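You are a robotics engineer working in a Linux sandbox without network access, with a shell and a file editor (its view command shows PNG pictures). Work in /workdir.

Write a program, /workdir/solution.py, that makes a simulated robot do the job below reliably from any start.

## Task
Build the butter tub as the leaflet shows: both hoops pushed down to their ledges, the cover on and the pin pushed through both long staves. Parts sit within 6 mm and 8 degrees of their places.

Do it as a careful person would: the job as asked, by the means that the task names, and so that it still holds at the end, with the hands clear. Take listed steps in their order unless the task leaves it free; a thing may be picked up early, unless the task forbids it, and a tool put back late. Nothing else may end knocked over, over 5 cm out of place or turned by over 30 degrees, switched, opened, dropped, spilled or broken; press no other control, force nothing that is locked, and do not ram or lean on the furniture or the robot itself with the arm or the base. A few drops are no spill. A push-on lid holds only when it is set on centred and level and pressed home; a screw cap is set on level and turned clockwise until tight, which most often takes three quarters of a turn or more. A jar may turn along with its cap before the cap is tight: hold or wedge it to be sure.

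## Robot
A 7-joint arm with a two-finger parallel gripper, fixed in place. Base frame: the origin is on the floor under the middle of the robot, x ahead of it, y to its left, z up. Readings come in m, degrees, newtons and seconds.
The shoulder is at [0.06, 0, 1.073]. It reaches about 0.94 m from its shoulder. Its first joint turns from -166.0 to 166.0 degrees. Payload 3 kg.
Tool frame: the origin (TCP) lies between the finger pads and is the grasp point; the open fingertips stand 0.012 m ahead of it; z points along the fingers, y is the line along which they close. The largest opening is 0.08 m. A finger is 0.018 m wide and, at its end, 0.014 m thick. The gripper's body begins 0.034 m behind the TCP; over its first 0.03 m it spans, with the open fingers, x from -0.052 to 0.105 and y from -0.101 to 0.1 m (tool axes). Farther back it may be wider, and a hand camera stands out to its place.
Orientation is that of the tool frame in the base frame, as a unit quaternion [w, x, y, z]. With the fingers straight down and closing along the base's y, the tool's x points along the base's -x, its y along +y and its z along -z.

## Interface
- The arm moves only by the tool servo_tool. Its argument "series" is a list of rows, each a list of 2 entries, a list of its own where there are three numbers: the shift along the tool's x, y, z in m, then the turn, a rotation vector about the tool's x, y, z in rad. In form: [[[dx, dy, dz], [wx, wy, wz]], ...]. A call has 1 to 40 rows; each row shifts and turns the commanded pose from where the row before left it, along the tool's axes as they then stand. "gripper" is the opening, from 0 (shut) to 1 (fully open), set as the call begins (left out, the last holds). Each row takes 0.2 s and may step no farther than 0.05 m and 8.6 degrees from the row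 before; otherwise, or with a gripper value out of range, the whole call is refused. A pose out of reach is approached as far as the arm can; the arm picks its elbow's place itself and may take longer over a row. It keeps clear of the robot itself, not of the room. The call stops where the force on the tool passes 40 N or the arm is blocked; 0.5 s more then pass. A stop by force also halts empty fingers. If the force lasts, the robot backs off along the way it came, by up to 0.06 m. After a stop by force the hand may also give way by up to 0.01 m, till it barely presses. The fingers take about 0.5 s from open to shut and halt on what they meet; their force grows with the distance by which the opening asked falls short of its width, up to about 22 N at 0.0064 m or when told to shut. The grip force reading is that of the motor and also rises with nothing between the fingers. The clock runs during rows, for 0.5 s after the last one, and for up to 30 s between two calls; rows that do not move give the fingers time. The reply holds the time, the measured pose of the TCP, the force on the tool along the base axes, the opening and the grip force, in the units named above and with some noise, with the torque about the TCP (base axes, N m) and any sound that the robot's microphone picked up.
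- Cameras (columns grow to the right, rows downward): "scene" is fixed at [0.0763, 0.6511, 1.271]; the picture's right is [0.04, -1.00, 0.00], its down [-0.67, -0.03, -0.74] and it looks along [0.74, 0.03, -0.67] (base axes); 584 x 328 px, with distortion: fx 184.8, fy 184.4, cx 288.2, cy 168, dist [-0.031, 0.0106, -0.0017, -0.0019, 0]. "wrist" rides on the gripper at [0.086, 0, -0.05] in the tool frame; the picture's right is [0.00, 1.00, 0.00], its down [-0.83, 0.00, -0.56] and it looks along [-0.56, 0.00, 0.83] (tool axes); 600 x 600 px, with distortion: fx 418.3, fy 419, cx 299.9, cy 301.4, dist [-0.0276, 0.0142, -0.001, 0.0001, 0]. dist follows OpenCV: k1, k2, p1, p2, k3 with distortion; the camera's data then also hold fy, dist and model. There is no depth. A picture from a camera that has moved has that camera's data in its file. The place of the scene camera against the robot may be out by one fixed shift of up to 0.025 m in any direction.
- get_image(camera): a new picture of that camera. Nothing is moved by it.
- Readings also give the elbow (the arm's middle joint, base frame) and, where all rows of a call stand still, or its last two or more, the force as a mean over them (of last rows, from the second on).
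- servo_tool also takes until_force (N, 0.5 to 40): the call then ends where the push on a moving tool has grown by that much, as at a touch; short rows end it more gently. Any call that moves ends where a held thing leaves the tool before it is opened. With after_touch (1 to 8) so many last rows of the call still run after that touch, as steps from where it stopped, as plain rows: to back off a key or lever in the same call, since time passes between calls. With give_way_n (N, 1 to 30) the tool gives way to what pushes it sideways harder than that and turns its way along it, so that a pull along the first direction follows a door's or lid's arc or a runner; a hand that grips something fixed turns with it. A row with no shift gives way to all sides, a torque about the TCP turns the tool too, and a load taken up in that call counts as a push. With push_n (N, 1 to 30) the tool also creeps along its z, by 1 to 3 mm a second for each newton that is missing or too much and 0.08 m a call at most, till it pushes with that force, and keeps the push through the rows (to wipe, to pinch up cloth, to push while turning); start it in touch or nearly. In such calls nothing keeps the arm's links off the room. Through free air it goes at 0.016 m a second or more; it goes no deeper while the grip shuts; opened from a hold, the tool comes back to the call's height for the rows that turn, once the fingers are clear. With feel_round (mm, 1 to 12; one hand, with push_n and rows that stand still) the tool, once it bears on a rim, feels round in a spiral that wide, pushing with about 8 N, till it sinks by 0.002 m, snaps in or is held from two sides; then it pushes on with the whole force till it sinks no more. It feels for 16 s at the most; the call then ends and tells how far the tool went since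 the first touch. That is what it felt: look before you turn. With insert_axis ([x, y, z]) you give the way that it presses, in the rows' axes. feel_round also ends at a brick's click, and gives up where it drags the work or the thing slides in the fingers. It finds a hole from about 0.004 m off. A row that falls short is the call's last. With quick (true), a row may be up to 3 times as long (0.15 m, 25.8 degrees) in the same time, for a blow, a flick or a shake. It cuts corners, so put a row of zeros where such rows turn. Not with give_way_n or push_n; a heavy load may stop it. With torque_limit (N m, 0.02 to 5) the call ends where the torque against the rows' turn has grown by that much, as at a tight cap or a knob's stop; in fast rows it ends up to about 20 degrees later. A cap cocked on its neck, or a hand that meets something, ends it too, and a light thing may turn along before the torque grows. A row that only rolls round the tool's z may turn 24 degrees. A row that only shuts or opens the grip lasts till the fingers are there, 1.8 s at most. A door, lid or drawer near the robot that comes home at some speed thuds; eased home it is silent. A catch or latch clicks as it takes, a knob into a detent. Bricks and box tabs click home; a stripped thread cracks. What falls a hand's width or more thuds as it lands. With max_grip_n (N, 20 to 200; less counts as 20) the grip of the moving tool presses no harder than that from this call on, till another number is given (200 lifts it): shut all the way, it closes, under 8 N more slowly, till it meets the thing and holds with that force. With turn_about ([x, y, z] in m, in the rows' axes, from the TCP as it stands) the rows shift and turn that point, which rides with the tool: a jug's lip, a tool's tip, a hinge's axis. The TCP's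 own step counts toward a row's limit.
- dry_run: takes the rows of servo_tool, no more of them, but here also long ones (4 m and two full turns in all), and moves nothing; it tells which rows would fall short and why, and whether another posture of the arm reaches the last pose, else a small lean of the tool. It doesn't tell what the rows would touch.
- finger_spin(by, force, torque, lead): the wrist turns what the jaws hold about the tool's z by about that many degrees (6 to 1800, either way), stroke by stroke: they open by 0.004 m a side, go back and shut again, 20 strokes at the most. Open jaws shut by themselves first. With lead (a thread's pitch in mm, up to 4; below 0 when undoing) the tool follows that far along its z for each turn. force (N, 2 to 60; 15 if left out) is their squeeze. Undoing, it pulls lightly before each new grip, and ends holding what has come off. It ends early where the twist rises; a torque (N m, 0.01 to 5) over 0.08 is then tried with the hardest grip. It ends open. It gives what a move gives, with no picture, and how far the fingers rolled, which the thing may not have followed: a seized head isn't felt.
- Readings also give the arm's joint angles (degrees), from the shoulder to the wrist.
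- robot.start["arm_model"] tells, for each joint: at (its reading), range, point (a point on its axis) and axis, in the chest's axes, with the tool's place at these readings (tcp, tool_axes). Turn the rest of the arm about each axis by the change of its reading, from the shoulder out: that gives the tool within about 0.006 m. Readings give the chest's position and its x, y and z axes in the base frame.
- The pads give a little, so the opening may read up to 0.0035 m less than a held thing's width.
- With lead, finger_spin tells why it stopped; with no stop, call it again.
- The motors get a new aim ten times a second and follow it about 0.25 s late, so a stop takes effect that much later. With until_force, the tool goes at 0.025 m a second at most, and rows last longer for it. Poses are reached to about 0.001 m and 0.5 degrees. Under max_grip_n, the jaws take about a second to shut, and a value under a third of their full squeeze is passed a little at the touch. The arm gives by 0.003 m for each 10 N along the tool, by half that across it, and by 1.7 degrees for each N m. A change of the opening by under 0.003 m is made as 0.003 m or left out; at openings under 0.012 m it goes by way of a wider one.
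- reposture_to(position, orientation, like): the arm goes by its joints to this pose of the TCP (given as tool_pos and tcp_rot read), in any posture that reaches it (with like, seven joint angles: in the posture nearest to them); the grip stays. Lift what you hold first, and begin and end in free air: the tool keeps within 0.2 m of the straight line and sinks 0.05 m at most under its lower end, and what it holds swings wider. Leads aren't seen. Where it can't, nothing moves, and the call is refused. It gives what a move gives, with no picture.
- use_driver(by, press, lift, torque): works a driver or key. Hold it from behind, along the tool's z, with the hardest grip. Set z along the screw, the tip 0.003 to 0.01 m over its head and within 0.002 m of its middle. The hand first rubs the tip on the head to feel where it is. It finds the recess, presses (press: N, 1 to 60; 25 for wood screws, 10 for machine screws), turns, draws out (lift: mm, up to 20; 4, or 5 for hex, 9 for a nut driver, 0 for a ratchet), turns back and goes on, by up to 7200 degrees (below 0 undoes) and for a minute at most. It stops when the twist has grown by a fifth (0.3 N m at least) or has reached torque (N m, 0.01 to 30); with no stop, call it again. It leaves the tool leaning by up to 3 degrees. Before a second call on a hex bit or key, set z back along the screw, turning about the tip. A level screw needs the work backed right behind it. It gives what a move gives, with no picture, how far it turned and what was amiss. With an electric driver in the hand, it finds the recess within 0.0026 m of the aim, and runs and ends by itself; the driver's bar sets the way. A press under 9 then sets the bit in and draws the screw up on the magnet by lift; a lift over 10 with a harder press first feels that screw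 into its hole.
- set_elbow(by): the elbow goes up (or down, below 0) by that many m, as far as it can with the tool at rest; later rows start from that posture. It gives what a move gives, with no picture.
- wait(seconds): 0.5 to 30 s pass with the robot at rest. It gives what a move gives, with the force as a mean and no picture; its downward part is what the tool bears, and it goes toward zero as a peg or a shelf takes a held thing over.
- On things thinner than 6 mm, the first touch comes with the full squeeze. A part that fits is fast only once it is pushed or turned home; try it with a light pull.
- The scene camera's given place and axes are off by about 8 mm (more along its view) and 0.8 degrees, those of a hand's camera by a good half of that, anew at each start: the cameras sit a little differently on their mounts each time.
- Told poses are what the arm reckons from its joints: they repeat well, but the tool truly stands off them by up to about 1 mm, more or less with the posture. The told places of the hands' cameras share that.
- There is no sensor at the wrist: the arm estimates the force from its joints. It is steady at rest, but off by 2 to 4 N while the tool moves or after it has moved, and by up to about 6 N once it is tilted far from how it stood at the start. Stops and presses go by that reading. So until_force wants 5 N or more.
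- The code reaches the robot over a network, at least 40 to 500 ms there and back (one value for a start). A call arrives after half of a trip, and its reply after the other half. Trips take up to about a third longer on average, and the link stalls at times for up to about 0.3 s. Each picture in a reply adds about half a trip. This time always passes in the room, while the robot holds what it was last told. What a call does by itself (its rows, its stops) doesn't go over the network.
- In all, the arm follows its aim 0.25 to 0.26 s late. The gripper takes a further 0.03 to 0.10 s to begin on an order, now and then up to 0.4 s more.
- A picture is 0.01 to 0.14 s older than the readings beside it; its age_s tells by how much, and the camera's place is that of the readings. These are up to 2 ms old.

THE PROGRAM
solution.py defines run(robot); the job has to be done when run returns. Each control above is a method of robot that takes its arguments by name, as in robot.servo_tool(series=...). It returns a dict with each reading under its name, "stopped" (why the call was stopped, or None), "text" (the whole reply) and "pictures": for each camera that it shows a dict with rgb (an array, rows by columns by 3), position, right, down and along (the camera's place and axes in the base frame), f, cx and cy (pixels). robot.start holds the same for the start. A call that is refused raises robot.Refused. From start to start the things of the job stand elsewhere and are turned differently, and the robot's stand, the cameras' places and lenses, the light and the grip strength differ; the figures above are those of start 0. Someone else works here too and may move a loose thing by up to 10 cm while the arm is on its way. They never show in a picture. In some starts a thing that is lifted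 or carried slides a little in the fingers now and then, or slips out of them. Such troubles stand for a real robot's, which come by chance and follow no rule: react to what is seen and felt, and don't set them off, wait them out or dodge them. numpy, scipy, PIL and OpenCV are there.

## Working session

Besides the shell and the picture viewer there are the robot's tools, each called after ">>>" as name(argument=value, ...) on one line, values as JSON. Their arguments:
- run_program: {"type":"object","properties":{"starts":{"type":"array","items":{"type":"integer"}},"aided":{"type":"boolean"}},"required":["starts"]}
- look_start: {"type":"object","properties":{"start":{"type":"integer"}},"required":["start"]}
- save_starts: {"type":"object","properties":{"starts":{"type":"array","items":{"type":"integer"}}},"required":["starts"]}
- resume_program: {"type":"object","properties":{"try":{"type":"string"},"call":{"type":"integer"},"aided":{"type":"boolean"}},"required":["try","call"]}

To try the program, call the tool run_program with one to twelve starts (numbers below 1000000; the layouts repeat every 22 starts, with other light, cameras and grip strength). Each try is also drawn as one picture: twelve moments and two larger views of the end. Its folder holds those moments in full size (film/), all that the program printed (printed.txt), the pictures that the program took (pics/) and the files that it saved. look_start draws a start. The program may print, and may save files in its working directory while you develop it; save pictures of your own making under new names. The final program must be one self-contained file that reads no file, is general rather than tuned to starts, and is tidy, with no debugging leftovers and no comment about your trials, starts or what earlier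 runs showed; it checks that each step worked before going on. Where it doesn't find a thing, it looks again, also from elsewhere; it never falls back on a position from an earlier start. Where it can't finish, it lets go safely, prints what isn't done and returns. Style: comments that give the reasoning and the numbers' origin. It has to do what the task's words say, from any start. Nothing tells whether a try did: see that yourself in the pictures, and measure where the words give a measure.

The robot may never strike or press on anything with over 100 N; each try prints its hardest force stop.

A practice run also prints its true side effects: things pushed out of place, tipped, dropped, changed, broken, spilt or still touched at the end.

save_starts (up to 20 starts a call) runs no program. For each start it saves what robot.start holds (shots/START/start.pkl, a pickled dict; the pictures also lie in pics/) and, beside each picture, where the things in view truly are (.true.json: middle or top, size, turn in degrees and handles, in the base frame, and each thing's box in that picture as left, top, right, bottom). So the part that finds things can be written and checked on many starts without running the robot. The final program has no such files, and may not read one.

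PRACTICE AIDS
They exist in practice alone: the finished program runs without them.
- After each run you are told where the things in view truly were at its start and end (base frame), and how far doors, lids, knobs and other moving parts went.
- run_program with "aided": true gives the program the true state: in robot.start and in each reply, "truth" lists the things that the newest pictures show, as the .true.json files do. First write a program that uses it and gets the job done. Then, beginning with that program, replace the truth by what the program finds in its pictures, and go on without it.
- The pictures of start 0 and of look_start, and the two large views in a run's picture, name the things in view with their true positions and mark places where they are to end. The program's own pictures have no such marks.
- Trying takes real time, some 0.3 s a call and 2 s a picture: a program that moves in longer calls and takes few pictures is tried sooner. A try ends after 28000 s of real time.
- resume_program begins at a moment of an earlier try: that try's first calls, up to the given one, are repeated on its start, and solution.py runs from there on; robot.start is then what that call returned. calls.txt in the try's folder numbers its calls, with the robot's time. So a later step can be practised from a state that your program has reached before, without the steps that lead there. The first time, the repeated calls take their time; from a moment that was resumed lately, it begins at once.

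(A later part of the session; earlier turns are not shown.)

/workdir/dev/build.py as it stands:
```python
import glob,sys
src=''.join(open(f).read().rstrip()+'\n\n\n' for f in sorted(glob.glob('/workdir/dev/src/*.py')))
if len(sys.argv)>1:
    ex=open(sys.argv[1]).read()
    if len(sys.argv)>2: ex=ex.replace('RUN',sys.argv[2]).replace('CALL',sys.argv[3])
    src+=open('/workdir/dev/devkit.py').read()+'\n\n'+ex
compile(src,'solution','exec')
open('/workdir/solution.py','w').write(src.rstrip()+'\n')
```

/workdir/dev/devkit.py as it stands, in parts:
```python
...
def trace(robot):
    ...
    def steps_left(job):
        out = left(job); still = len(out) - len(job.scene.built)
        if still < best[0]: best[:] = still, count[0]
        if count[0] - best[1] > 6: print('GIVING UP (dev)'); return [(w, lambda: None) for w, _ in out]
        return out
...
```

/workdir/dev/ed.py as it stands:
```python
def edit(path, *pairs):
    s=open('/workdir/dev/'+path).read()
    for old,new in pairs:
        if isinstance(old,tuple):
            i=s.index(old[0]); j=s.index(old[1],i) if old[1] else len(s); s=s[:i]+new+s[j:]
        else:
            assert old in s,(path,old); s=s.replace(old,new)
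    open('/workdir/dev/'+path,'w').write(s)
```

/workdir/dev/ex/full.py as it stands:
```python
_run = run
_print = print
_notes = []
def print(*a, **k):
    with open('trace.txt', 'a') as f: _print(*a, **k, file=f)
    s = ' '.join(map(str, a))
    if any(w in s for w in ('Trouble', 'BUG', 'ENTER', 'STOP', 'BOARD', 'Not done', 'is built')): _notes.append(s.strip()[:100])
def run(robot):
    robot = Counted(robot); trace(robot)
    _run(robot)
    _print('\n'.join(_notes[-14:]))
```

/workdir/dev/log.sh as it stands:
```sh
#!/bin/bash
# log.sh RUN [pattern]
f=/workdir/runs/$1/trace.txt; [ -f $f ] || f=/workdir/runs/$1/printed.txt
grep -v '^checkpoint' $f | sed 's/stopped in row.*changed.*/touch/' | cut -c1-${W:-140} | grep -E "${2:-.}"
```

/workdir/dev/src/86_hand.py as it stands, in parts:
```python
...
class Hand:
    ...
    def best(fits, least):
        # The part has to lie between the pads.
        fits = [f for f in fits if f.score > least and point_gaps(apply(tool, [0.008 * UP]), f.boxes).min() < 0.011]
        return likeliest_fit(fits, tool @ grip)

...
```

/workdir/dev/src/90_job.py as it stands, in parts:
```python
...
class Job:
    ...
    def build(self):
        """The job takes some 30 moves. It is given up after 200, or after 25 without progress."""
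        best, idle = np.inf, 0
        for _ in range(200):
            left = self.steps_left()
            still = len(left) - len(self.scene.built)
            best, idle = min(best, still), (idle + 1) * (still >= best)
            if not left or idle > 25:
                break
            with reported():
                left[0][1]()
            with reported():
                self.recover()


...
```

```bash
cd /workdir/dev; W=200 ./log.sh 044_start252 | head -130
```

```text
[1044 t1435 c7] MOVE short stave (-177,-86,15) up [-0.8   0.6  -0.05] -> NUDGE (-132,-86,15) cinf
   update short stave True s0.86 2 [0.2 0.  0.2] [0.1 0.  0.4]
   glance [-0.2  0.   0.2]
   tub True s0.63 [ 0.1  0.  -0. ] [-0.  -0.   0.1]
   tub True s0.65 [-0. -0. -0.] [-0. -0.  0.]
  TUB doubt [] 0:0.72(-1.0,1.7) 1:0.76(-1.1,0.4) 2:0.64(-1.1,0.1) 3:0.51(-1.1,0.3) 4:0.60(-1.3,-0.2) 5:0.73(-1.0,0.3) 6:0.77(-1.1,0.0) 9:0.78(-1.0,0.2)
   update short stave True s0.68 6 [-0.2 -7.1  2.9] [-10.4   0.4  -0.2]
   update pin True s0.85 3 [ 0.3 -0.7  1.3] [-0.1  0.2  1.2]
   update short stave True s0.72 6 [ 3.   0.8 -4.7] [  0.9   1.6 -16.8]
[1081 t1491 c9] SEARCH 7 missing {} strays 1 UNSEEN [] UNTRUE []
[1081 t1491 c17] MOVE short stave (-192,-57,6) up [-1.    0.07 -0.07] -> NUDGE (-172,-56,6) cinf
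   update short stave True s0.81 2 [-0.4 -0.1 -0.2] [ 0.1  0.2 -0.4]
   glance [ 0.   0.1 -0.1]
   update short stave True s0.80 6 [ 0.4  1.  -5.1] [-0.6 -0.2 -1.8]
   update short stave True s0.77 6 [-1.1  2.3 13.1] [ 1.6  0.4 -2.8]
[1116 t1542 c19] SEARCH 7 missing {} strays 0 UNSEEN [] UNTRUE []
[1116 t1542 c25] MOVE pin (145,-144,7) up [-1.    0.03  0.04] -> None (215,-150,8) c2.7
   update pin True s0.96 2 [-1.4  0.6 -2.2] [-0.   0.1 -0.2]
  take w10 at [-10.   0.  98.] way [ 0.79  0.   -0.62] down -0.81 shallow
   glance [ 0.5 -0.2 -0. ]
   held s0.83   [1136 t1577 c26] in hand gap 8.8 True [ 1.7 -0.  -0.3] [ 0.1 -0.1 -0. ]
   held s0.82   [1139 t1579 c26] in hand gap 8.8 True [0.3 0.4 0.3] [ 0. -0. -0.]
   feel short 2.4 F [-1.3  0.   4. ] touch
[1142 t1587 c27] MOVE short stave (-124,-85,10) up [-0.95  0.29 -0.1 ] -> slide -10 (91,-128,6) cinf
   update short stave True s0.82 2 [-0.2 -0.  -0.2] [-0.1 -0.  -0.1]
   glance [-0.   0.1 -0.4]
   feel short 7.0 F [-1.   0.3  2. ] touch
   update short stave False s0.82 2 [0. 0. 0.] [0. 0. 0.]
   tub True s0.69 [0.  0.2 0. ] [0. 0. 0.]
   tub True s0.68 [-0.  0. -0.] [0. 0. 0.]
  TUB doubt [] 0:0.79(-0.9,1.7) 1:0.40(-0.0,-0.1) 2:0.41(-0.3,-0.7) 3:0.51(-1.1,0.3) 4:0.31(-12.4,-0.3) 5:0.78(-1.0,0.1) 6:0.85(-1.1,-0.0) 9:0.73(-1.0,0.2)
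   update light hoop True s0.74 5 [ 0.2  0.1 -0.1] [-0.1 -0.1 -0. ]
   update pin True s0.91 4 [-1.7  0.4  0.4] [-0.1 -0.1 -3.5]
   update short stave True s0.83 6 [ 1.  16.6 -3.8] [ 9.9 -1.4  5.5]
[1194 t1663 c30] SEARCH 7 missing {} strays 0 UNSEEN [('short stave', [-175.0, -49.0, 6.0], 94)] UNTRUE []
[1194 t1663 c30] Trouble: the short stave was not where it had been seen
[1194 t1663 c32] MOVE short stave (-178,-55,7) up [-1.    0.05 -0.07] -> slide 0 (-161,-72,6) cinf
   update short stave True s0.50 2 [ -2.7   7.7 127. ] [177.   18.6  -0.4]
   glance [0. 0. 0.]
   feel short 3.2 F [-1.2 -1.  -0.3] touch
   feel short 3.9 F [ 1.9  2.8 12. ] None
   update short stave False s0.50 2 [0. 0. 0.] [0. 0. 0.]
   update short stave False s0.50 6 [0. 0. 0.] [0. 0. 0.]
   update short stave True s0.84 6 [ 0.1 -0.2  0.2] [-0.  -0.1  0.3]
[1241 t1721 c36] SEARCH 7 missing {} strays 0 UNSEEN [] UNTRUE []
[1241 t1721 c36] Trouble: the short stave was not where it had been seen
[1241 t1721 c37] MOVE short stave (88,-121,6) up [-0.99  0.09 -0.07] -> None (-320,5,63) c3.5
   update short stave True s0.83 2 [-0.2  0.3 -0.4] [ 0.   0.1 -0.5]
  take w38 at [ -7.   1. 118.] way [ 0.79 -0.05 -0.62] down -0.74 shallow
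   glance [-0.1  0.  -0.2]
   held s0.86   [1259 t1747 c38] in hand gap 36.7 True [ 0.  -0.9 -0.5] [-0.7 -0.1  0.4]
   held s0.81   [1265 t1757 c38] in hand gap 36.7 True [ 0.2 -0.5  0.4] [-0.1  0.2 -0.1]
[1268 t1765 c39] MOVE short stave (-172,-50,6) up [-1.    0.01 -0.07] -> slide -10 (-150,-59,6) cinf
   update short stave True s0.75 2 [-0.  -0.1  0.4] [ 0.1  0.1 -0.7]
   glance [ 0.1  0.  -0. ]
   feel short 7.8 F [0.2 1.  1.1] touch
   feel short 2.6 F [-3.1  2.7 11. ] None
   update short stave False s0.75 2 [0. 0. 0.] [0. 0. 0.]
   tub True s0.58 [-0.1 -0.3 -0. ] [ 0. -0.  0.]
   tub True s0.64 [-0.  0. -0.] [ 0. -0.  0.]
  TUB doubt [] 0:0.79(-0.9,1.7) 1:0.32(-5.2,-0.3) 2:0.75(-0.7,1.2) 3:0.51(-0.7,0.2) 4:0.59(-1.1,-0.9) 5:0.68(-1.1,0.1) 6:0.81(-1.0,-0.0) 9:0.85(-0.8,0.2)
   update short stave True s0.73 5 [ 0.3 -0.9  0.5] [ 0.1 -0.2 -0.1]
   update short stave True s0.38 6 [ 12.6  13.4 109.2] [   7.  -177.3   14.8]
[1318 t1830 c42] SEARCH 7 missing {} strays 0 UNSEEN [] UNTRUE []
[1318 t1830 c42] Trouble: the short stave was not where it had been seen
[1318 t1830 c43] MOVE short stave (-164,-56,10) up [0.99 0.1  0.11] -> slide -10 (-155,-78,7) cinf
   update short stave False s0.38 2 [0. 0. 0.] [0. 0. 0.]
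   tub True s0.61 [ 0.2 -0.   0. ] [0. 0. 0.]
   tub True s0.62 [-0.  0.  0.] [-0.  0.  0.]
  TUB doubt [] 0:0.79(-0.9,1.7) 1:0.32(-5.2,-0.3) 2:0.75(-0.7,1.2) 3:0.38(-6.6,0.0) 4:0.66(-1.3,-1.1) 5:0.67(-1.0,0.1) 6:0.56(-0.9,-0.2) 9:0.74(-0.9,0.2)
   update short stave True s0.68 4 [-0.3  0.1  0.1] [0.1 0.2 0. ]
[1346 t1860 c46] SEARCH 7 missing {} strays 0 UNSEEN [] UNTRUE []
[1346 t1860 c46] Trouble: the short stave was not where it had been seen
[1346 t1860 c48] MOVE short stave (-164,-53,6) up [-1.    0.06 -0.07] -> slide -55 (-98,-97,6) cinf
   update short stave True s0.74 2 [-0.2 -0.5 -0.2] [-0.   0.   1.3]
   glance [ 0.   0.1 -0.4]
   feel short 6.8 F [-0.6  0.5  1.5] touch
   feel short 3.2 F [-0.5  3.9 12.2] None
   update short stave False s0.74 2 [0. 0. 0.] [0. 0. 0.]
   tub True s0.62 [-0.  -0.1  0. ] [ 0.   0.  -0.1]
   tub True s0.66 [-0.   0.1  0. ] [ 0.  -0.   0.1]
  TUB doubt [] 0:0.64(-1.0,1.3) 1:0.24(-0.1,0.0) 2:0.41(-1.0,-0.2) 3:0.33(-0.6,-1.5) 4:0.71(-1.3,-0.4) 5:0.78(-1.1,0.3) 6:0.72(-1.1,-0.1) 9:0.83(-1.0,0.1)
   update short stave False s0.74 6 [0. 0. 0.] [0. 0. 0.]
[1390 t1920 c52] SEARCH 7 missing {} strays 1 UNSEEN [] UNTRUE []
[1390 t1920 c52] Trouble: the short stave was not where it had been seen
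[1390 t1920 c53] MOVE short stave (-113,-81,7) up [-0.99  0.07 -0.07] -> slide -38 (-102,-86,6) cinf
   update short stave True s0.87 2 [ 0.5 -0.3 -0.2] [ 0.  -0.2  0.4]
   glance [-0.   0.1 -0.1]
   feel short 7.6 F [-0.5  0.4  1.8] touch
   feel short 3.3 F [ 3.7  2.4 10.8] None
   update short stave True s0.83 2 [  0.9 -11.6   0.5] [-6.4 -0.9  3.4]
['the staves', 'putting the light hoop on', 'pushing the light hoop down', 'putting the dark hoop on', 'pushing the dark hoop down', 'putting the cover on', 'putting the pin on']
[('light hoop', [0.665, 0.29, 0.738], 0), ('dark hoop', [0.718, -0.005, 0.738], 0), ('tub cover', [0.765, 0.183, 0.746], 0), ('locking pin', [0.57, 0.137, 0.738], 9), ('tub bottom', [0.523, 0.396, 0.7
```

```bash
cd /workdir/dev && cat t6.py; python t6.py 2>&1 | tail -80
```

```text
import glob,re
for f in sorted(glob.glob('/workdir/runs/0[34]*/trace.txt')):
    L=open(f).read().split('\n')
    for i,l in enumerate(L):
        if 'MOVE' in l and 'slide' in l:
            ups=[]
            for m in L[i+1:i+14]:
                if 'MOVE' in m or 'Trouble' in m: break
                if 'update' in m: ups.append(m)
            fs=[m.split('F')[1][:18] for m in L[i+1:i+8] if 'feel short' in m and 'None' in m]
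            print(f.split('/')[3],l.split('MOVE')[1][:-5],'|',ups[1].split('stave')[-1][:60] if len(ups)>1 else '-',fs[:1])
035_start8  short stave (-108,-78,6) up [-0.99  0.08 -0.07] -> slide (-42,-123,6) |  True s0.71 2 [ 0.2 -2.1 -0.9] [-0.8 -0.9 -0.3] [' [-2.   5.1  9.4] ']
038_start12  long stave (-417,-10,18) up [ 0.64 -0.77  0.  ] -> slide 22 (-480,86,-3) |  True s0.89 2 [-0.5  0.4 -0.4] [-0.2  0.5 -1.1] []
038_start12  long stave (-417,-10,17) up [ 0.65 -0.76  0.  ] -> slide 0 (-448,147,-3) |  False s0.89 2 [0. 0. 0.] [-0.  0.  0.] []
038_start12  short stave (-126,-66,6) up [-0.99 -0.08 -0.08] -> slide 22 (-126,-66,6) |  True s0.60 2 [0.7 1.  0.2] [-0.5 -0.9  4.8] [' [ 1.7 -0.1  8.9] ']
038_start13  short stave (34,-111,6) up [-0.99  0.1  -0.07] -> slide 10 (89,-111,6) |  True s0.65 2 [ 0.7 -0.1 -0.8] [ 1.3 -0.9  4.7] [' [ 3.   5.9 12.4] ']
038_start13  short stave (-325,74,11) up [-0.99 -0.13  0.06] -> slide 0 (-329,85,6) |  True s0.65 2 [ 0.8 -2.5  1.3] [ 0.4 -1.  -5.3] []
038_start14  short stave (-269,69,6) up [-1.   -0.06 -0.07] -> slide 0 (-252,86,6) |  True s0.65 2 [ 1.6 -1.2  0.4] [-0.4 -1.   5.4] [' [-5.9 -0.8  7.4] ']
038_start14  short stave (-252,86,6) up [-0.99  0.09 -0.07] -> slide -10 (-240,86,6) |  True s0.79 2 [ 1.4 -0.7 -0. ] [ 0.3 -1.   5.4] [' [-1.3  3.4  8.5] ']
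038_start14  short stave (-240,85,6) up [-0.99  0.09 -0.07] -> slide 0 (-216,84,6) |  True s0.67 2 [ 0.8 -1.7 -0.8] [-0.1 -0.6  5.6] [' [-0.2  2.9  7.9] ']
038_start14  short stave (-217,83,6) up [-0.99  0.1  -0.08] -> slide -10 (-206,87,6) |  True s0.74 2 [ 1.  -1.9 -1.3] [-0.7 -0.9  5. ] [' [-4.9  0.9  8.1] ']
038_start14  short stave (-449,-154,-2) up [-0.95  0.3  -0.07] -> slide 0 (-487,-154,-4) |  True s0.72 2 [ 0.6 -1.5 -1.1] [ 0.5 -0.8  4.1] []
038_start15  long stave (-440,79,2) up [-0.98 -0.18  0.04] -> slide 22 (-478,79,-5) |  False s0.88 2 [0. 0. 0.] [0. 0. 0.] []
038_start15  long stave (-335,76,6) up [-1.    0.   -0.05] -> slide 0 (-327,84,5) |  True s0.65 2 [ 0.2 -2.3 -3. ] [-0.5 -0.2  5.7] [' [-1.  -0.3  6.5] ']
038_start15  short stave (-125,92,6) up [-0.99  0.1  -0.07] -> slide -10 (-133,84,6) |  False s0.83 2 [0. 0. 0.] [0. 0. 0.] [' [ 1.8 -1.3  7.5] ']
038_start17  short stave (-100,-48,7) up [-1.   -0.06 -0.07] -> slide 0 (-100,-163,6) |  True s0.71 2 [ 0.6  0.2 -0.8] [ 0.1 -1.2 -3.7] [' [1.1 0.5 7.3] Non']
038_start17  short stave (-367,141,-4) up [1.   0.01 0.  ] -> slide 0 (-358,164,-3) |  True s0.83 2 [-0.1 -0.6  1.6] [-0.6  0.  -0.6] [' [-2.8 -1.   4.9] ']
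040_start15  long stave (-168,-74,5) up [-0.99 -0.1  -0.05] -> slide -10 (-168,-74,5) |  False s0.61 2 [0. 0. 0.] [0. 0. 0.] [' [-4.  -2.7  8.5] ']
040_start15  short stave (15,100,7) up [-0.99 -0.1  -0.08] -> slide 0 (-204,91,6) |  True s0.66 2 [  0.8  -2.4 -13.5] [-2.1  0.  -2.1] []
040_start15  short stave (-25,100,6) up [-0.99 -0.12 -0.07] -> slide 0 (-139,90,6) |  True s0.72 2 [ 0.4  1.7 -1. ] [ 0.3 -0.8 -5.3] [' [ 0.6 -0.6  7.3] ']
040_start15  long stave (-440,80,1) up [-0.98 -0.17  0.04] -> slide 22 (-478,80,-5) |  False s0.90 2 [0. 0. 0.] [0. 0. 0.] []
040_start15  long stave (-468,81,-5) up [-0.99  0.09 -0.05] -> slide 0 (-479,76,-5) |  True s0.88 2 [-0.   2.3 -0.7] [ 0.9 -0.  -3.9] [' [2.7 1.  5.9] Non']
040_start15  short stave (-139,90,6) up [-0.99 -0.11 -0.07] -> slide -10 (-130,82,6) |  True s0.76 2 [-0.3 -2.5  2. ] [-0.8 -0.8 -5.8] [' [-1.5  2.9  7.1] ']
040_start18  short stave (-162,-67,6) up [-0.99  0.07 -0.07] -> slide 10 (-139,-76,6) |  True s0.64 2 [ 0.7 -4.3 -1. ] [-1.1 -0.9  5.6] [' [-1.7  3.   6.9] ']
040_start18  long stave (-488,41,3) up [ 1.   -0.02 -0.06] -> slide 38 (-488,3,-3) |  False s0.86 2 [0. 0. 0.] [0. 0. 0.] []
040_start18  short stave (-216,60,17) up [0.99 0.08 0.07] -> slide 22 (-103,82,7) |  True s0.83 2 [ 5.8 -4.7 -5.8] [-0.7  4.5 -0.9] []
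040_start18  short stave (-336,-69,6) up [ 1.   -0.01  0.01] -> slide 0 (-374,-72,7) |  True s0.78 2 [0.1 0.2 0.6] [ 0.7  0.1 -0.5] [' [-0.3 -2.6  6.7] ']
040_start19  long stave (-356,-72,5) up [-1.   -0.08 -0.05] -> slide -72 (-515,-80,-5) |  True s0.60 2 [ 2.4  0.  -2.6] [-1.8 -0.6  0.7] []
040_start19  long stave (-394,-72,4) up [-1.   -0.06 -0.04] -> slide 55 (-501,-117,-5) |  True s0.54 2 [-0.4 -0.5 -0.2] [-0.2  0.1  0.2] []
040_start19  long stave (-395,-73,5) up [-1.   -0.06 -0.04] -> slide 72 (-490,-136,-5) |  True s0.52 2 [ 0.3  0.3 -0.2] [ 0.   0.1 -0.4] []
040_start19  long stave (-395,-73,4) up [-1.   -0.07 -0.04] -> slide -72 (-490,-9,-5) |  True s0.53 2 [-0.4  0.2  0.2] [0.  0.  0.3] []
040_start19  long stave (-395,-73,5) up [-1.   -0.07 -0.04] -> slide -72 (-508,-95,-5) |  False s0.53 2 [0. 0. 0.] [0. 0. 0.] []
040_start20  short stave (-217,-63,7) up [ 1.   -0.01 -0.  ] -> slide 0 (-139,-78,7) |  True s0.84 2 [-0.4 -0.7  2.3] [-0.3  0.2  0.1] [' [-2.6  2.4  8. ] ']
040_start20  short stave (-328,70,6) up [-0.99  0.1  -0.07] -> slide 0 (-312,87,6) |  True s0.67 2 [ 0.8 -1.7 -2.4] [-0.1 -1.   4.7] [' [-2.2 -1.5 10.2] ']
041_start0  short stave (6,-164,16) up [ 0.81 -0.59  0.  ] -> slide -10 (226,-164,7) |  False s0.59 2 [0. 0. 0.] [0. 0. 0.] []
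041_start0  short stave (-72,-98,7) up [-1.    0.06 -0.07] -> slide 55 (148,-98,6) |  True s0.64 2 [-0.1  0.6  1.4] [ 2.  -0.8  3.6] [' [-2.7  2.7  8.6] ']
041_start0  short stave (-64,-132,16) up [0.81 0.59 0.  ] -> slide 0 (-55,-124,7) |  True s0.84 2 [-0.4  2.4 -3.5] [4.4 0.1 0.1] []
041_start0  cover (364,64,16) up [0. 0. 1.] -> slide 0 (337,37,16) |    update cover True s0.54 2 [-0.6 -1.6 -0.6] [-0.2  0.3  0. [' [2.1 1.  6.2] Non']
041_start18  short stave (-162,-67,7) up [-0.99  0.07 -0.07] -> slide 0 (-153,-75,6) |  True s0.63 2 [ 1.3 -1.2 -2.3] [-0.3 -1.1  5.4] [' [-0.5  3.9  5.8] ']
041_start18  long stave (-488,41,3) up [ 1.   -0.02 -0.06] -> slide 38 (-488,3,-3) |  False s0.85 2 [0. 0. 0.] [0. 0. 0.] []
041_start18  short stave (-216,60,17) up [0.99 0.08 0.07] -> slide 22 (-103,82,7) |  True s0.76 2 [ 5.3 -3.6 -6. ] [-1.6  4.5 -1.8] []
041_start18  short stave (-107,124,3) up [-0.99  0.05  0.11] -> slide 0 (-129,115,3) |  True s0.77 2 [-0.  -1.1 -2.3] [-1.2 -0.5 -0.3] [' [ 3.5 -0.4  6.1] ']
041_start18  short stave (-336,-68,6) up [ 1.   -0.01  0.01] -> slide 0 (-371,-54,7) |  True s0.81 2 [-0.5  0.6 -1.9] [ 0.9  0.2 -0.7] [' [ 1.9 -3.9  8.2] ']
041_start18  short stave (-453,-128,-4) up [-1.   -0.07 -0.07] -> slide 0 (-480,-154,-4) |  True s0.86 2 [1.3 1.5 0.3] [ 0.3 -1.2 -3.8] [' [5.9 1.3 7.7] Non']
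041_start201  short stave (-144,89,6) up [-0.99 -0.09 -0.07] -> slide 22 (-159,168,-4) |  False s0.78 2 [0. 0. 0.] [0. 0. 0.] [' [-0.8 -0.2 -0.5] ']
041_start201  short stave (-446,2,-1) up [-0.95  0.3  -0.07] -> slide 0 (-451,-9,-1) |  True s0.69 2 [ 2.9 -1.  -2.5] [ -2.6   0.2 -18.7] [' [ 0.5 -1.2  1.4] ']
041_start201  short stave (-451,-6,-4) up [-1.   -0.02 -0.07] -> slide 0 (-477,20,-4) |  True s0.83 2 [ 1.6  6.9 -0.8] [ 0.7 -1.1 -4.9] []
041_start201  cover (405,72,16) up [-0.  0.  1.] -> slide 0 (378,45,16) |    update cover False s0.79 2 [0. 0. 0.] [0. 0. 0.] [' [ 1.2 -0.3  6.8] ']
041_start230  short stave (-194,-60,6) up [-1.   -0.06 -0.07] -> slide 10 (-159,-75,6) |  True s0.73 2 [ 0.7 -1.8 -2.1] [-0.8 -0.7  4.1] [' [-0.8  4.1 10.9] ']
041_start230  short stave (-192,-55,7) up [ 1. -0.  0.] -> slide 0 (-154,-55,7) |  True s0.88 2 [ -0.1  -3.5 -16.5] [-0.5  0.  -0.1] [' [ 1.4 -2.3 10.3] ']
041_start230  short stave (-171,-55,7) up [ 1.  0. -0.] -> slide 0 (-154,-72,7) |  True s0.90 2 [ 0.1 -4.  -4.2] [-0.1  0.1 -0. ] [' [ 1.3  1.7 10.7] ']
041_start230  short stave (-484,-83,-4) up [-0.99 -0.1  -0.07] -> slide 0 (-484,-83,-4) |  True s0.74 2 [0.7 1.5 0.5] [-0.5 -1.  -4.9] [' [ 3.  -0.4  9.2] ']
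041_start7  short stave (-119,-10,18) up [ 0.61  0.79 -0.  ] -> slide -10 (-87,-167,7) |  True s0.83 2 [-0.2 -0.9 -0.6] [0.4 0.5 3.4] []
041_start7  short stave (-118,-9,18) up [0.66 0.75 0.  ] -> slide 0 (-96,-122,7) |  True s0.85 2 [ 1.4 -1.5 -0.5] [-0.2 -0.3  2.6] []
041_start7  short stave (-117,-8,18) up [0.69 0.72 0.  ] -> slide 38 (-86,-82,7) |  False s0.85 2 [0. 0. 0.] [ 0. -0.  0.] []
041_start7  short stave (-339,-85,21) up [0.81 0.58 0.09] -> slide 0 (-119,-77,7) |  True s0.76 4 [-0.2  0.9 -1.1] [0.1 0.1 0. ] []
041_start7  short stave (-334,-82,16) up [0.99 0.02 0.15] -> slide -10 (-114,-82,7) |  True s0.81 2 [0.  2.  4.5] [ 1.5  0.  -0.2] []
041_start7  short stave (-239,144,-3) up [ 1.    0.02 -0.  ] -> slide -38 (-225,179,-3) |  False s0.74 2 [0. 0. 0.] [0. 0. 0.] [' [-2.7 -3.5  3.5] ']
041_start7  short stave (-234,165,-3) up [ 1.  0. -0.] -> slide -38 (-217,182,-3) |  False s0.72 2 [0. 0. 0.] [0. 0. 0.] [' [-3.8 -2.8  2.9] ']
041_start7  short stave (-232,167,-3) up [ 1. -0. -0.] -> slide -38 (-215,183,-3) |  False s0.68 2 [0. 0. 0.] [0. 0. 0.] [' [-4.5 -2.6  1.2] ']
041_start7  short stave (-231,168,-4) up [ 1.   -0.01  0.  ] -> slide -38 (-214,185,-3) |  False s0.64 2 [0. 0. 0.] [0. 0. 0.] [' [-1.6 -1.6  5.3] ']
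041_start7  short stave (-230,169,-3) up [ 1.  0. -0.] -> slide -38 (-230,181,-3) |  False s0.66 2 [0. 0. 0.] [0. 0. 0.] [' [ 2.5 -1.7  3.5] ']
041_start7  short stave (-239,167,-3) up [ 1. -0. -0.] -> slide -22 (-234,178,-3) |  False s0.67 2 [0. 0. 0.] [0. 0. 0.] [' [-0.1 -3.7  6.4] ']
041_start7  short stave (-241,167,-3) up [ 1.    0.01 -0.  ] -> slide -10 (-230,172,-3) |  True s0.70 2 [-0.3  2.7  0.1] [ 6.7  0.1 -0.5] [' [-4.9  1.4  4.5] ']
041_start7  short stave (-232,168,-3) up [1.   0.01 0.  ] -> slide -22 (-228,179,-3) |  False s0.70 2 [0. 0. 0.] [0. 0. 0.] [' [-0.7 -3.8  3.8] ']
043_start227  short stave (-107,-9,7) up [-0.99  0.1  -0.07] -> slide 10 (-107,-124,6) |  False s0.72 2 [0. 0. 0.] [0. 0. 0.] [' [0.7 1.  0. ] Non']
043_start227  short stave (-335,-81,16) up [0.99 0.03 0.15] -> slide -10 (-115,-81,7) |  True s0.72 2 [0.1 1.6 5.6] [-1.  -0.  -0.2] []
043_start227  short stave (-239,143,-4) up [1.   0.03 0.  ] -> slide -38 (-254,179,-3) |  False s0.59 2 [0. 0. 0.] [0. 0. 0.] [' [ 0.  -2.2  8.1] ']
043_start227  short stave (-259,77,6) up [-0.99  0.11 -0.07] -> slide -10 (-251,86,6) |  True s0.71 2 [0.5 1.3 1.1] [-0.1 -0.9 -5.5] [' [-4.2  0.1  9.9] ']
043_start238  short stave (-161,-66,6) up [-0.99  0.07 -0.07] -> slide 0 (-153,-75,6) |  True s0.80 2 [ 0.8 -0.3 -1.2] [-0.1 -0.9  4.5] [' [-0.2  4.2  8.6] ']
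043_start238  long stave (-488,41,3) up [ 1.   -0.03 -0.06] -> slide 22 (-477,-13,3) |  True s0.85 2 [-1.2  8.4  0. ] [3.2 0.5 2.4] [' [-0.2  2.5  6.4] ']
043_start238  short stave (-216,60,17) up [0.99 0.07 0.07] -> slide 22 (-103,82,7) |  True s0.84 2 [ 5.5 -1.5 -0.6] [ 1.3  4.7 -0.8] []
043_start238  short stave (-114,125,3) up [-0.99  0.03  0.1 ] -> slide 0 (-136,116,3) |  True s0.78 2 [-0.   0.7 -2.3] [-0.2 -1.  -0.5] [' [ 0.3 -0.5 10.7] ']
043_start238  short stave (-335,-69,7) up [ 1. -0.  0.] -> slide 0 (-373,-72,7) |  True s0.81 2 [-0.5  2.1  0.5] [ 0.2  0.2 -0.3] [' [ 2.7 -4.7 12.4] ']
043_start238  short stave (-366,-63,7) up [ 1. -0.  0.] -> slide 0 (-401,-78,7) |  True s0.79 2 [-0.5  2.3 -0.3] [ 0.2  0.2 -0.5] [' [1.8 0.3 9. ] Non']
043_start245  cover (405,73,15) up [-0. -0.  1.] -> slide 0 (378,46,16) |    update cover True s0.73 2 [-1.2 -0.8 -0.5] [ 0. -0. -0.] [' [5.1 0.8 8.7] Non']
043_start252  short stave (-77,101,6) up [1. 0. 0.] -> slide 0 (-131,90,7) |  True s0.86 2 [-0.9  5.2  5.5] [1.1 0.3 0.5] [' [ 3.8 -1.3 10.8] ']
043_start257  short stave (16,100,7) up [-0.99 -0.1  -0.07] -> slide -10 (-132,161,-4) |  True s0.86 2 [ 0.7 -9.1 -4.1] [-7. -1. -6.] []
043_start257  long stave (-440,80,1) up [-0.98 -0.18  0.04] -> slide 0 (-431,71,1) |  True s0.90 2 [-1.3  1.6 -4.4] [-2.7 -0.4 -2.5] [' [-2.4  6.4  9.5] ']
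043_start257  short stave (177,-127,6) up [-0.99  0.11 -0.07] -> slide 0 (177,-127,6) |  True s0.77 2 [ 0.7 -2.1  0.9] [ 0.1 -0.9  5.2] [' [ 1.3  1.6 10.5] ']
043_start263  short stave (25,-109,6) up [-1.    0.06 -0.07] -> slide 0 (137,-131,6) |  True s0.80 2 [ 0.2  0.8 -6.6] [ 0.1 -0.1 -0.1] []
```

```bash
cd /workdir/dev && cat > e1.py <<'EOF'
from ed import edit
edit('src/90_job.py',("or after 25 without progress","or after 30 without progress"),("idle > 25","idle > 30"))
edit('devkit.py',("count[0] - best[1] > 6","count[0] - best[1] > 9"))
edit('ex/full.py',("'BOARD', ","'BOARD', 'NUDGE', "))
EOF
python e1.py && python build.py ex/full.py
```

```text
(no output)
```

>>> run_program(starts=[264,265,266,267,268,269,270,271], aided=true)

```text
start 264: the program ran to its end; ended at 2445 s after 1462 calls; force stops 1, the hardest at 40 N; side effects: none; picture: runs/045_start264/film.png
truly, at the start (base frame, m): long stave middle [0.381, 0.594, 0.734], turned 12.0 degrees; short stave middle [0.177, 0.463, 0.731], turned -53.0 degrees; short stave middle [0.421, 0.486, 0.754], turned -147.0 degrees; short stave middle [0.349, 0.367, 0.753], turned -148.0 degrees; short stave middle [0.483, 0.135, 0.746], turned 120.0 degrees; long stave middle [0.245, 0.66, 0.727], turned -30.0 degrees; short stave middle [0.477, 0.227, 0.736], turned 48.0 degrees; short stave middle [0.402, 0.523, 0.792], turned -112.0 degrees; short stave middle [0.457, 0.205, 0.753], turned 139.0 degrees; short stave middle [0.5, 0.316, 0.792], turned -115.0 degrees; light hoop middle [0.735, 0.149, 0.738], turned -45.0 degrees; dark hoop middle [0.756, -0.138, 0.738], turned -125.0 degrees; tub cover middle [0.897, 0.043, 0.746], turned -67.0 degrees; locking pin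 middle [0.575, 0.455, 0.733], turned -128.0 degrees; stave board middle [0.559, 0.219, 0.736], turned -45.0 degrees; tub bottom middle [0.594, 0.255, 0.744], turned -45.0 degrees
truly, at the end (base frame, m): long stave middle [0.575, 0.272, 0.825], turned 136.0 degrees; short stave middle [0.593, 0.174, 0.797], turned -116.0 degrees; short stave middle [0.559, 0.238, 0.797], turned 172.0 degrees; short stave middle [0.566, 0.2, 0.797], turned -152.0 degrees; long stave middle [0.664, 0.187, 0.825], turned -44.0 degrees; short stave middle [0.609, 0.29, 0.797], turned 100.0 degrees; short stave middle [0.647, 0.285, 0.797], turned 64.0 degrees; light hoop middle [0.619, 0.231, 0.797], turned 5.0 degrees; dark hoop middle [0.619, 0.231, 0.84], turned 25.0 degrees; tub cover middle [0.62, 0.231, 0.869], turned 136.0 degrees; locking pin middle [0.624, 0.226, 0.892], turned -44.0 degrees; tub bottom middle [0.62, 0.229, 0.744], turned -44.0 degrees; stave board middle [0.586, 0.192, 0.736], turned -44.0 degrees; butter tub leaflet middle [0.854, 0.368, 0.853], turned -44.0 degrees
BOARD moved [37.6  0.1  0. ] [ 0.  -0.   1.2]
[308 t501 c84] Trouble: the long stave was not where it had been seen
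[364 t593 c104] Trouble: the long stave was not where it had been seen
[446 t750 c122] Trouble: the tub is not where it was
[929 t1564 c167] Trouble: the light hoop was not where it had been seen
[1130 t1916 c180] Trouble: the cover was not where it had been seen
[1177 t2001 c185] ENTER FAILED
[1196 t2031 c188] ENTER FAILED
[1209 t2054 c191] Trouble: the tub has moved
[1313 t2222 c202] STOP servo_tool [-1.7  1.2  1.7] stopped in row 1: the held thing left the tool; t
[1339 t2258 c208] Trouble: the pin slipped out of the fingers
[1368 t2307 c210] STOP servo_tool [-0.9 -0.1  1.3] stopped in row 3: the held thing left the tool; t
[1394 t2343 c216] Trouble: the pin slipped out of the fingers
The tub is built.

start 265: the program ran to its end; ended at 1882 s after 1173 calls; force stops 0; side effects: none; picture: runs/045_start265/film.png
truly, at the start (base frame, m): long stave middle [0.029, 0.752, 0.725], turned -12.0 degrees; short stave middle [0.191, 0.496, 0.736], turned -82.0 degrees; short stave middle [-0.018, 0.654, 0.753], turned 100.0 degrees; short stave middle [0.234, 0.662, 0.736], turned -149.0 degrees; short stave middle [0.089, 0.553, 0.775], turned -16.0 degrees; long stave middle [0.183, 0.736, 0.735], turned -94.0 degrees; short stave middle [0.056, 0.596, 0.784], turned 10.0 degrees; short stave middle [0.012, 0.56, 0.794], turned -45.0 degrees; short stave middle [-0.099, 0.668, 0.732], turned 135.0 degrees; short stave middle [0.271, 0.613, 0.792], turned -123.0 degrees; light hoop middle [0.516, 0.314, 0.738], turned -51.0 degrees; dark hoop middle [0.484, 0.103, 0.738], turned -45.0 degrees; tub cover middle [0.612, 0.202, 0.746], turned -45.0 degrees; locking pin middle [0.276, 0.266, 0.737], turned 83.0 degrees; tub bottom middle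 [0.346, 0.431, 0.744], turned -45.0 degrees; stave board middle [0.311, 0.396, 0.736], turned -45.0 degrees
truly, at the end (base frame, m): long stave middle [0.304, 0.473, 0.825], turned 135.0 degrees; short stave middle [0.319, 0.374, 0.798], turned -117.0 degrees; short stave middle [0.375, 0.484, 0.797], turned 63.0 degrees; short stave middle [0.286, 0.439, 0.797], turned 171.0 degrees; long stave middle [0.39, 0.386, 0.825], turned -45.0 degrees; short stave middle [0.292, 0.401, 0.798], turned -153.0 degrees; short stave middle [0.337, 0.49, 0.797], turned 99.0 degrees; light hoop middle [0.347, 0.43, 0.797], turned 9.0 degrees; dark hoop middle [0.347, 0.43, 0.84], turned -151.0 degrees; tub cover middle [0.347, 0.429, 0.869], turned 135.0 degrees; locking pin middle [0.35, 0.427, 0.892], turned -45.0 degrees; tub bottom middle [0.347, 0.429, 0.744], turned -45.0 degrees; stave board middle [0.311, 0.394, 0.736], turned -45.0 degrees; butter tub leaflet middle [0.661, 0.533, 0.853], turned -35.0 degrees
[359 t569 c77] Trouble: the short stave was not where it had been seen
[557 t902 c99] Trouble: held as it is, the short stave cannot be put there
BOARD moved [ 0.6 -1.7  0. ] [-0.   0.   0.1]
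[783 t1270 c123] Trouble: held as it is, the short stave cannot be put there
[784 t1274 c123] Trouble: held as it is, the short stave cannot be put there
[875 t1418 c130] Trouble: the light hoop seems to have moved
[907 t1459 c133] Trouble: the light hoop was not where it had been seen
The tub is built.

start 266: the program ran to its end; ended at 1679 s after 1096 calls; force stops 0; side effects: none; picture: runs/045_start266/film.png
truly, at the start (base frame, m): long stave middle [0.191, 0.665, 0.82], turned -45.0 degrees; short stave middle [0.363, 0.591, 0.736], turned 84.0 degrees; short stave middle [0.046, 0.61, 0.732], turned -37.0 degrees; short stave middle [0.265, 0.449, 0.756], turned 45.0 degrees; short stave middle [0.165, 0.686, 0.792], turned -34.0 degrees; long stave middle [0.13, 0.641, 0.734], turned -6.0 degrees; short stave middle [0.269, 0.724, 0.736], turned -104.0 degrees; short stave middle [0.214, 0.554, 0.792], turned -88.0 degrees; short stave middle [0.209, 0.723, 0.792], turned 76.0 degrees; short stave middle [0.305, 0.478, 0.754], turned 58.0 degrees; light hoop middle [0.571, 0.25, 0.738], turned -22.0 degrees; dark hoop middle [0.617, 0.008, 0.738], turned 95.0 degrees; tub cover middle [0.784, 0.115, 0.746], turned 91.0 degrees; locking pin middle [0.33, 0.292, 0.747], turned -45.0 degrees; stave board middle [0.417, 0.361, 0.736], turned -45.0 degrees
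truly, at the end (base frame, m): long stave middle [0.495, 0.352, 0.825], turned -46.0 degrees; short stave middle [0.424, 0.342, 0.798], turned -118.0 degrees; short stave middle [0.392, 0.407, 0.797], turned 170.0 degrees; short stave middle [0.481, 0.451, 0.797], turned 62.0 degrees; short stave middle [0.444, 0.457, 0.797], turned 98.0 degrees; long stave middle [0.41, 0.441, 0.825], turned 134.0 degrees; short stave middle [0.461, 0.335, 0.798], turned -82.0 degrees; short stave middle [0.397, 0.369, 0.798], turned -153.0 degrees; light hoop middle [0.453, 0.397, 0.797], turned -9.0 degrees; dark hoop middle [0.453, 0.398, 0.84], turned 110.0 degrees; tub cover middle [0.453, 0.397, 0.869], turned 134.0 degrees; locking pin middle [0.457, 0.394, 0.892], turned -46.0 degrees; tub bottom middle [0.452, 0.396, 0.744], turned -45.0 degrees; stave board middle [0.417, 0.361, 0.736], turned -45.0 degrees; butter tub leaflet middle [0.772, 0.526, 0.853], turned -43.0 degrees
[383 t578 c88] Trouble: the short stave was not where it had been seen
[418 t641 c95] STOP servo_tool [-0.5  0.1  0.9] stopped in row 3: the held thing left the tool; the 
[446 t678 c99] Trouble: the short stave slipped out of the fingers
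[787 t1217 c138] Trouble: held as it is, the short stave cannot be put there
The tub is built.

start 267: the program ran to its end; ended at 1481 s after 1000 calls; force stops 1, the hardest at 40 N; side effects: none; picture: runs/045_start267/film.png
truly, at the start (base frame, m): long stave middle [0.12, 0.554, 0.728], turned -74.0 degrees; short stave middle [0.595, 0.145, 0.736], turned 82.0 degrees; short stave middle [0.556, 0.49, 0.736], turned -47.0 degrees; short stave middle [0.513, 0.538, 0.792], turned -118.0 degrees; short stave middle [0.318, 0.474, 0.755], turned 45.0 degrees; long stave middle [0.235, 0.499, 0.756], turned 88.0 degrees; short stave middle [0.357, 0.427, 0.754], turned -139.0 degrees; short stave middle [0.508, 0.397, 0.792], turned -92.0 degrees; short stave middle [0.421, 0.641, 0.736], turned -131.0 degrees; short stave middle [0.28, 0.642, 0.73], turned -35.0 degrees; light hoop middle [0.735, 0.219, 0.738], turned -45.0 degrees; dark hoop middle [0.736, -0.011, 0.738], turned 34.0 degrees; tub cover middle [0.931, 0.09, 0.746], turned 139.0 degrees; locking pin middle [0.471, 0.222, 0.747], turned -45.0 degrees; stave board middle [0.559, 0.29, 0.736], turned -45.0 degrees; tub bottom middle [0.594, 0.325, 0.744], turned -45.0 degrees
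truly, at the end (base frame, m): long stave middle [0.639, 0.282, 0.825], turned -45.0 degrees; short stave middle [0.533, 0.334, 0.797], turned 171.0 degrees; long stave middle [0.55, 0.368, 0.825], turned 135.0 degrees; short stave middle [0.622, 0.38, 0.797], turned 63.0 degrees; short stave middle [0.584, 0.386, 0.797], turned 99.0 degrees; short stave middle [0.54, 0.296, 0.797], turned -152.0 degrees; short stave middle [0.567, 0.27, 0.797], turned -116.0 degrees; light hoop middle [0.595, 0.325, 0.797], turned 135.0 degrees; dark hoop middle [0.595, 0.326, 0.84], turned -114.0 degrees; tub cover middle [0.594, 0.326, 0.869], turned -44.0 degrees; locking pin middle [0.599, 0.321, 0.892], turned -45.0 degrees; tub bottom middle [0.594, 0.325, 0.744], turned -45.0 degrees; stave board middle [0.559, 0.29, 0.736], turned -45.0 degrees
BOARD moved [-1.7 -0.3 -0. ] [-0.  0.  0.]
BOARD moved [1.6 0.3 0. ] [-0.  0.  0.]
[522 t778 c86] Trouble: the short stave has slid to the ends of the fingers
[644 t952 c97] Trouble: seen closely, the short stave cannot be taken as planned
[679 t1005 c101] STOP servo_tool [0.6 1.6 0.5] stopped in row 13: the force on the tool passed its l
The tub is built.

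start 268: the program ran to its end; ended at 1569 s after 1038 calls; force stops 0; side effects: none; picture: runs/045_start268/film.png
truly, at the start (base frame, m): long stave middle [0.432, 0.504, 0.751], turned 45.0 degrees; short stave middle [0.093, 0.629, 0.731], turned 71.0 degrees; short stave middle [0.439, 0.597, 0.735], turned 45.0 degrees; short stave middle [0.378, 0.387, 0.736], turned 26.0 degrees; short stave middle [0.107, 0.545, 0.729], turned -63.0 degrees; long stave middle [0.117, 0.683, 0.727], turned -1.0 degrees; short stave middle [0.348, 0.677, 0.733], turned 45.0 degrees; short stave middle [0.29, 0.633, 0.75], turned -145.0 degrees; short stave middle [0.317, 0.488, 0.758], turned -135.0 degrees; short stave middle [0.24, 0.503, 0.792], turned -92.0 degrees; light hoop middle [0.695, 0.231, 0.738], turned 72.0 degrees; dark hoop middle [0.678, -0.046, 0.738], turned -128.0 degrees; tub cover middle [0.855, 0.096, 0.746], turned -68.0 degrees; locking pin middle [0.401, 0.222, 0.747], turned -45.0 degrees; stave board middle [0.488, 0.29, 0.736], turned -45.0 degrees; tub bottom middle [0.523, 0.325, 0.744], turned -45.0 degrees
truly, at the end (base frame, m): long stave middle [0.566, 0.281, 0.825], turned -46.0 degrees; short stave middle [0.553, 0.379, 0.797], turned 62.0 degrees; short stave middle [0.495, 0.27, 0.797], turned -118.0 degrees; short stave middle [0.468, 0.297, 0.797], turned -153.0 degrees; long stave middle [0.481, 0.369, 0.825], turned 134.0 degrees; short stave middle [0.463, 0.336, 0.797], turned 170.0 degrees; short stave middle [0.516, 0.386, 0.797], turned 98.0 degrees; light hoop middle [0.523, 0.325, 0.798], turned 70.0 degrees; dark hoop middle [0.524, 0.326, 0.84], turned 99.0 degrees; tub cover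 middle [0.524, 0.326, 0.869], turned 134.0 degrees; locking pin middle [0.527, 0.321, 0.892], turned -46.0 degrees; tub bottom middle [0.523, 0.325, 0.744], turned -45.0 degrees; stave board middle [0.487, 0.289, 0.736], turned -45.0 degrees; butter tub leaflet middle [0.848, 0.368, 0.853], turned -45.0 degrees
[211 t306 c58] Trouble: the short stave was not where it had been seen
[217 t316 c59] Trouble: seen closely, the short stave cannot be taken as planned
[562 t835 c93] Trouble: seen closely, the short stave cannot be taken as planned
The tub is built.

start 269: the program ran to its end; ended at 2266 s after 1240 calls; force stops 0; side effects: none; picture: runs/045_start269/film.png
truly, at the start (base frame, m): long stave middle [0.202, 0.815, 0.725], turned -45.0 degrees; short stave middle [0.444, 0.377, 0.736], turned -91.0 degrees; short stave middle [0.546, 0.587, 0.736], turned 102.0 degrees; short stave middle [0.552, 0.26, 0.736], turned -97.0 degrees; short stave middle [0.186, 0.677, 0.736], turned 135.0 degrees; long stave middle [0.395, 0.569, 0.759], turned 163.0 degrees; short stave middle [0.308, 0.571, 0.792], turned -71.0 degrees; short stave middle [0.403, 0.445, 0.752], turned -41.0 degrees; short stave middle [0.294, 0.715, 0.759], turned -138.0 degrees; short stave middle [0.403, 0.731, 0.736], turned -118.0 degrees; light hoop middle [0.753, 0.347, 0.738], turned -135.0 degrees; dark hoop middle [0.623, 0.137, 0.738], turned 132.0 degrees; tub cover middle [0.825, 0.083, 0.745], turned 105.0 degrees; locking pin middle [0.436, 0.328, 0.747], turned -45.0 degrees; stave board middle [0.523, 0.396, 0.736], turned -45.0 degrees
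truly, at the end (base frame, m): long stave middle [0.516, 0.474, 0.825], turned 135.0 degrees; short stave middle [0.532, 0.376, 0.797], turned -116.0 degrees; short stave middle [0.549, 0.492, 0.797], turned 99.0 degrees; short stave middle [0.498, 0.44, 0.797], turned 171.0 degrees; long stave middle [0.603, 0.389, 0.825], turned -44.0 degrees; short stave middle [0.505, 0.403, 0.797], turned -152.0 degrees; light hoop middle [0.559, 0.432, 0.797], turned 14.0 degrees; dark hoop middle [0.559, 0.432, 0.84], turned 163.0 degrees; tub cover middle [0.559, 0.432, 0.869], turned -45.0 degrees; locking pin middle [0.562, 0.428, 0.892], turned -45.0 degrees; stave board middle [0.523, 0.396, 0.736], turned -45.0 degrees; tub bottom middle [0.559, 0.431, 0.744], turned -45.0 degrees
[172 t305 c70] Trouble: the short stave was not where it had been seen
[623 t1137 c120] Trouble: seen closely, the short stave cannot be taken as planned
[789 t1456 c147] STOP servo_tool [ 0.2  0.5 -1.5] stopped in row 1: the held thing left the tool; th
[818 t1502 c149] Trouble: the short stave slipped out of the fingers
[931 t1707 c161] Trouble: held as it is, the short stave cannot be put there
The tub is built.

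start 270: the program ran to its end; ended at 2237 s after 1285 calls; force stops 0; side effects: none; picture: runs/045_start270/film.png
truly, at the start (base frame, m): long stave middle [0.174, 0.573, 0.74], turned 131.0 degrees; short stave middle [0.389, 0.339, 0.792], turned -45.0 degrees; short stave middle [0.348, 0.469, 0.75], turned -18.0 degrees; short stave middle [0.45, 0.323, 0.736], turned -95.0 degrees; short stave middle [0.201, 0.644, 0.727], turned 141.0 degrees; long stave middle [0.375, 0.639, 0.735], turned -145.0 degrees; short stave middle [0.376, 0.426, 0.75], turned 165.0 degrees; short stave middle [0.347, 0.557, 0.759], turned 56.0 degrees; short stave middle [0.564, 0.466, 0.736], turned -158.0 degrees; short stave middle [0.166, 0.549, 0.727], turned -49.0 degrees; light hoop middle [0.778, 0.221, 0.738], turned -132.0 degrees; dark hoop middle [0.703, 0.006, 0.738], turned 120.0 degrees; tub cover middle [0.875, 0.106, 0.746], turned 130.0 degrees; locking pin middle [0.551, 0.199, 0.738], turned 150.0 degrees
truly, at the end (base frame, m): long stave middle [0.636, 0.28, 0.825], turned -45.0 degrees; short stave middle [0.583, 0.385, 0.797], turned 99.0 degrees; short stave middle [0.538, 0.296, 0.797], turned -153.0 degrees; short stave middle [0.565, 0.269, 0.797], turned -117.0 degrees; short stave middle [0.532, 0.334, 0.797], turned 171.0 degrees; long stave middle [0.549, 0.367, 0.825], turned 135.0 degrees; short stave middle [0.621, 0.379, 0.797], turned 63.0 degrees; light hoop middle [0.593, 0.325, 0.797], turned 4.0 degrees; dark hoop middle [0.592, 0.325, 0.84], turned -46.0 degrees; tub cover middle [0.593, 0.325, 0.869], turned -45.0 degrees; locking pin middle [0.596, 0.32, 0.892], turned -45.0 degrees; tub bottom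 middle [0.593, 0.324, 0.744], turned -45.0 degrees; stave board middle [0.557, 0.288, 0.736], turned -45.0 degrees
[358 t639 c79] Trouble: the short stave has slid to the ends of the fingers
[368 t657 c80] ENTER FAILED
[379 t667 c82] Trouble: held as it is, the short stave cannot be put there
[379 t667 c82] Trouble: held as it is, the short stave cannot be put there
[593 t1052 c104] Trouble: the fingers did not get hold of the short stave
BOARD moved [ 0.6 -2.6  0. ] [-0.   0.   0.3]
[621 t1089 c107] Trouble: the short stave was not where it had been seen
[636 t1120 c111] STOP servo_tool [-0.3  0.9 -0.5] stopped in row 3: the held thing left the tool; th
[641 t1130 c117] Trouble: the short stave slipped out of the fingers
[860 t1484 c136] Trouble: no short stave can be taken
The tub is built.

start 271: the program ran to its end; ended at 2590 s after 1607 calls; force stops 0; side effects: none; picture: runs/045_start271/film.png
truly, at the start (base frame, m): long stave middle [0.231, 0.794, 0.733], turned -30.0 degrees; short stave middle [0.36, 0.587, 0.758], turned -135.0 degrees; short stave middle [0.171, 0.705, 0.736], turned 20.0 degrees; short stave middle [0.441, 0.536, 0.736], turned -11.0 degrees; short stave middle [0.24, 0.559, 0.792], turned -45.0 degrees; long stave middle [0.255, 0.721, 0.766], turned -135.0 degrees; short stave middle [0.456, 0.737, 0.727], turned 155.0 degrees; short stave middle [0.395, 0.705, 0.736], turned -77.0 degrees; short stave middle [0.163, 0.636, 0.792], turned -45.0 degrees; short stave middle [0.224, 0.646, 0.751], turned -126.0 degrees; light hoop middle [0.665, 0.361, 0.738], turned -45.0 degrees; dark hoop middle [0.719, 0.07, 0.738], turned 30.0 degrees; tub cover middle [0.82, 0.253, 0.746], turned 40.0 degrees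; locking pin middle [0.501, 0.287, 0.738], turned 118.0 degrees; stave board middle [0.488, 0.431, 0.736], turned -45.0 degrees; tub bottom middle [0.523, 0.467, 0.744], turned -45.0 degrees
truly, at the end (base frame, m): long stave middle [0.608, 0.42, 0.825], turned -52.0 degrees; short stave middle [0.572, 0.407, 0.798], turned -88.0 degrees; long stave middle [0.532, 0.517, 0.825], turned 128.0 degrees; short stave middle [0.535, 0.418, 0.798], turned -123.0 degrees; short stave middle [0.512, 0.448, 0.798], turned -160.0 degrees; short stave middle [0.511, 0.486, 0.798], turned 164.0 degrees; light hoop middle [0.57, 0.468, 0.797], turned -42.0 degrees; dark hoop middle [0.57, 0.468, 0.84], turned 54.0 degrees; tub cover middle [0.57, 0.469, 0.869], turned -52.0 degrees; locking pin middle [0.573, 0.465, 0.892], turned -52.0 degrees; stave board middle [0.488, 0.431, 0.736], turned -45.0 degrees; tub bottom middle [0.569, 0.468, 0.744], turned -52.0 degrees; butter tub leaflet middle [0.826, 0.595, 0.853], turned -34.0 degrees
[246 t396 c70] ENTER FAILED
[251 t400 c71] Trouble: the tub is not where it was
[292 t478 c77] ENTER FAILED
[294 t479 c77] Trouble: the tub is not where it was
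[650 t1051 c112] STOP reposture_to [ 0.9 -1.1  0.9] the held thing left the tool; the commanded pose
[680 t1086 c116] Trouble: the short stave slipped out of the fingers
[912 t1493 c151] MOVE short stave (-259,77,6) up [-1.    0.06 -0.07] -> NUDGE (-279,77,6) cinf
[1087 t1781 c162] Trouble: the short stave was not where it had been seen
[1133 t1850 c166] Trouble: the short stave was not where it had been seen
[1177 t1918 c169] Trouble: the short stave was not where it had been seen
[1477 t2402 c191] STOP reposture_to [ 1.4 -2.   2. ] the held thing left the tool; the commanded pos
[1503 t2433 c198] Trouble: the pin slipped out of the fingers
The tub is built.
```

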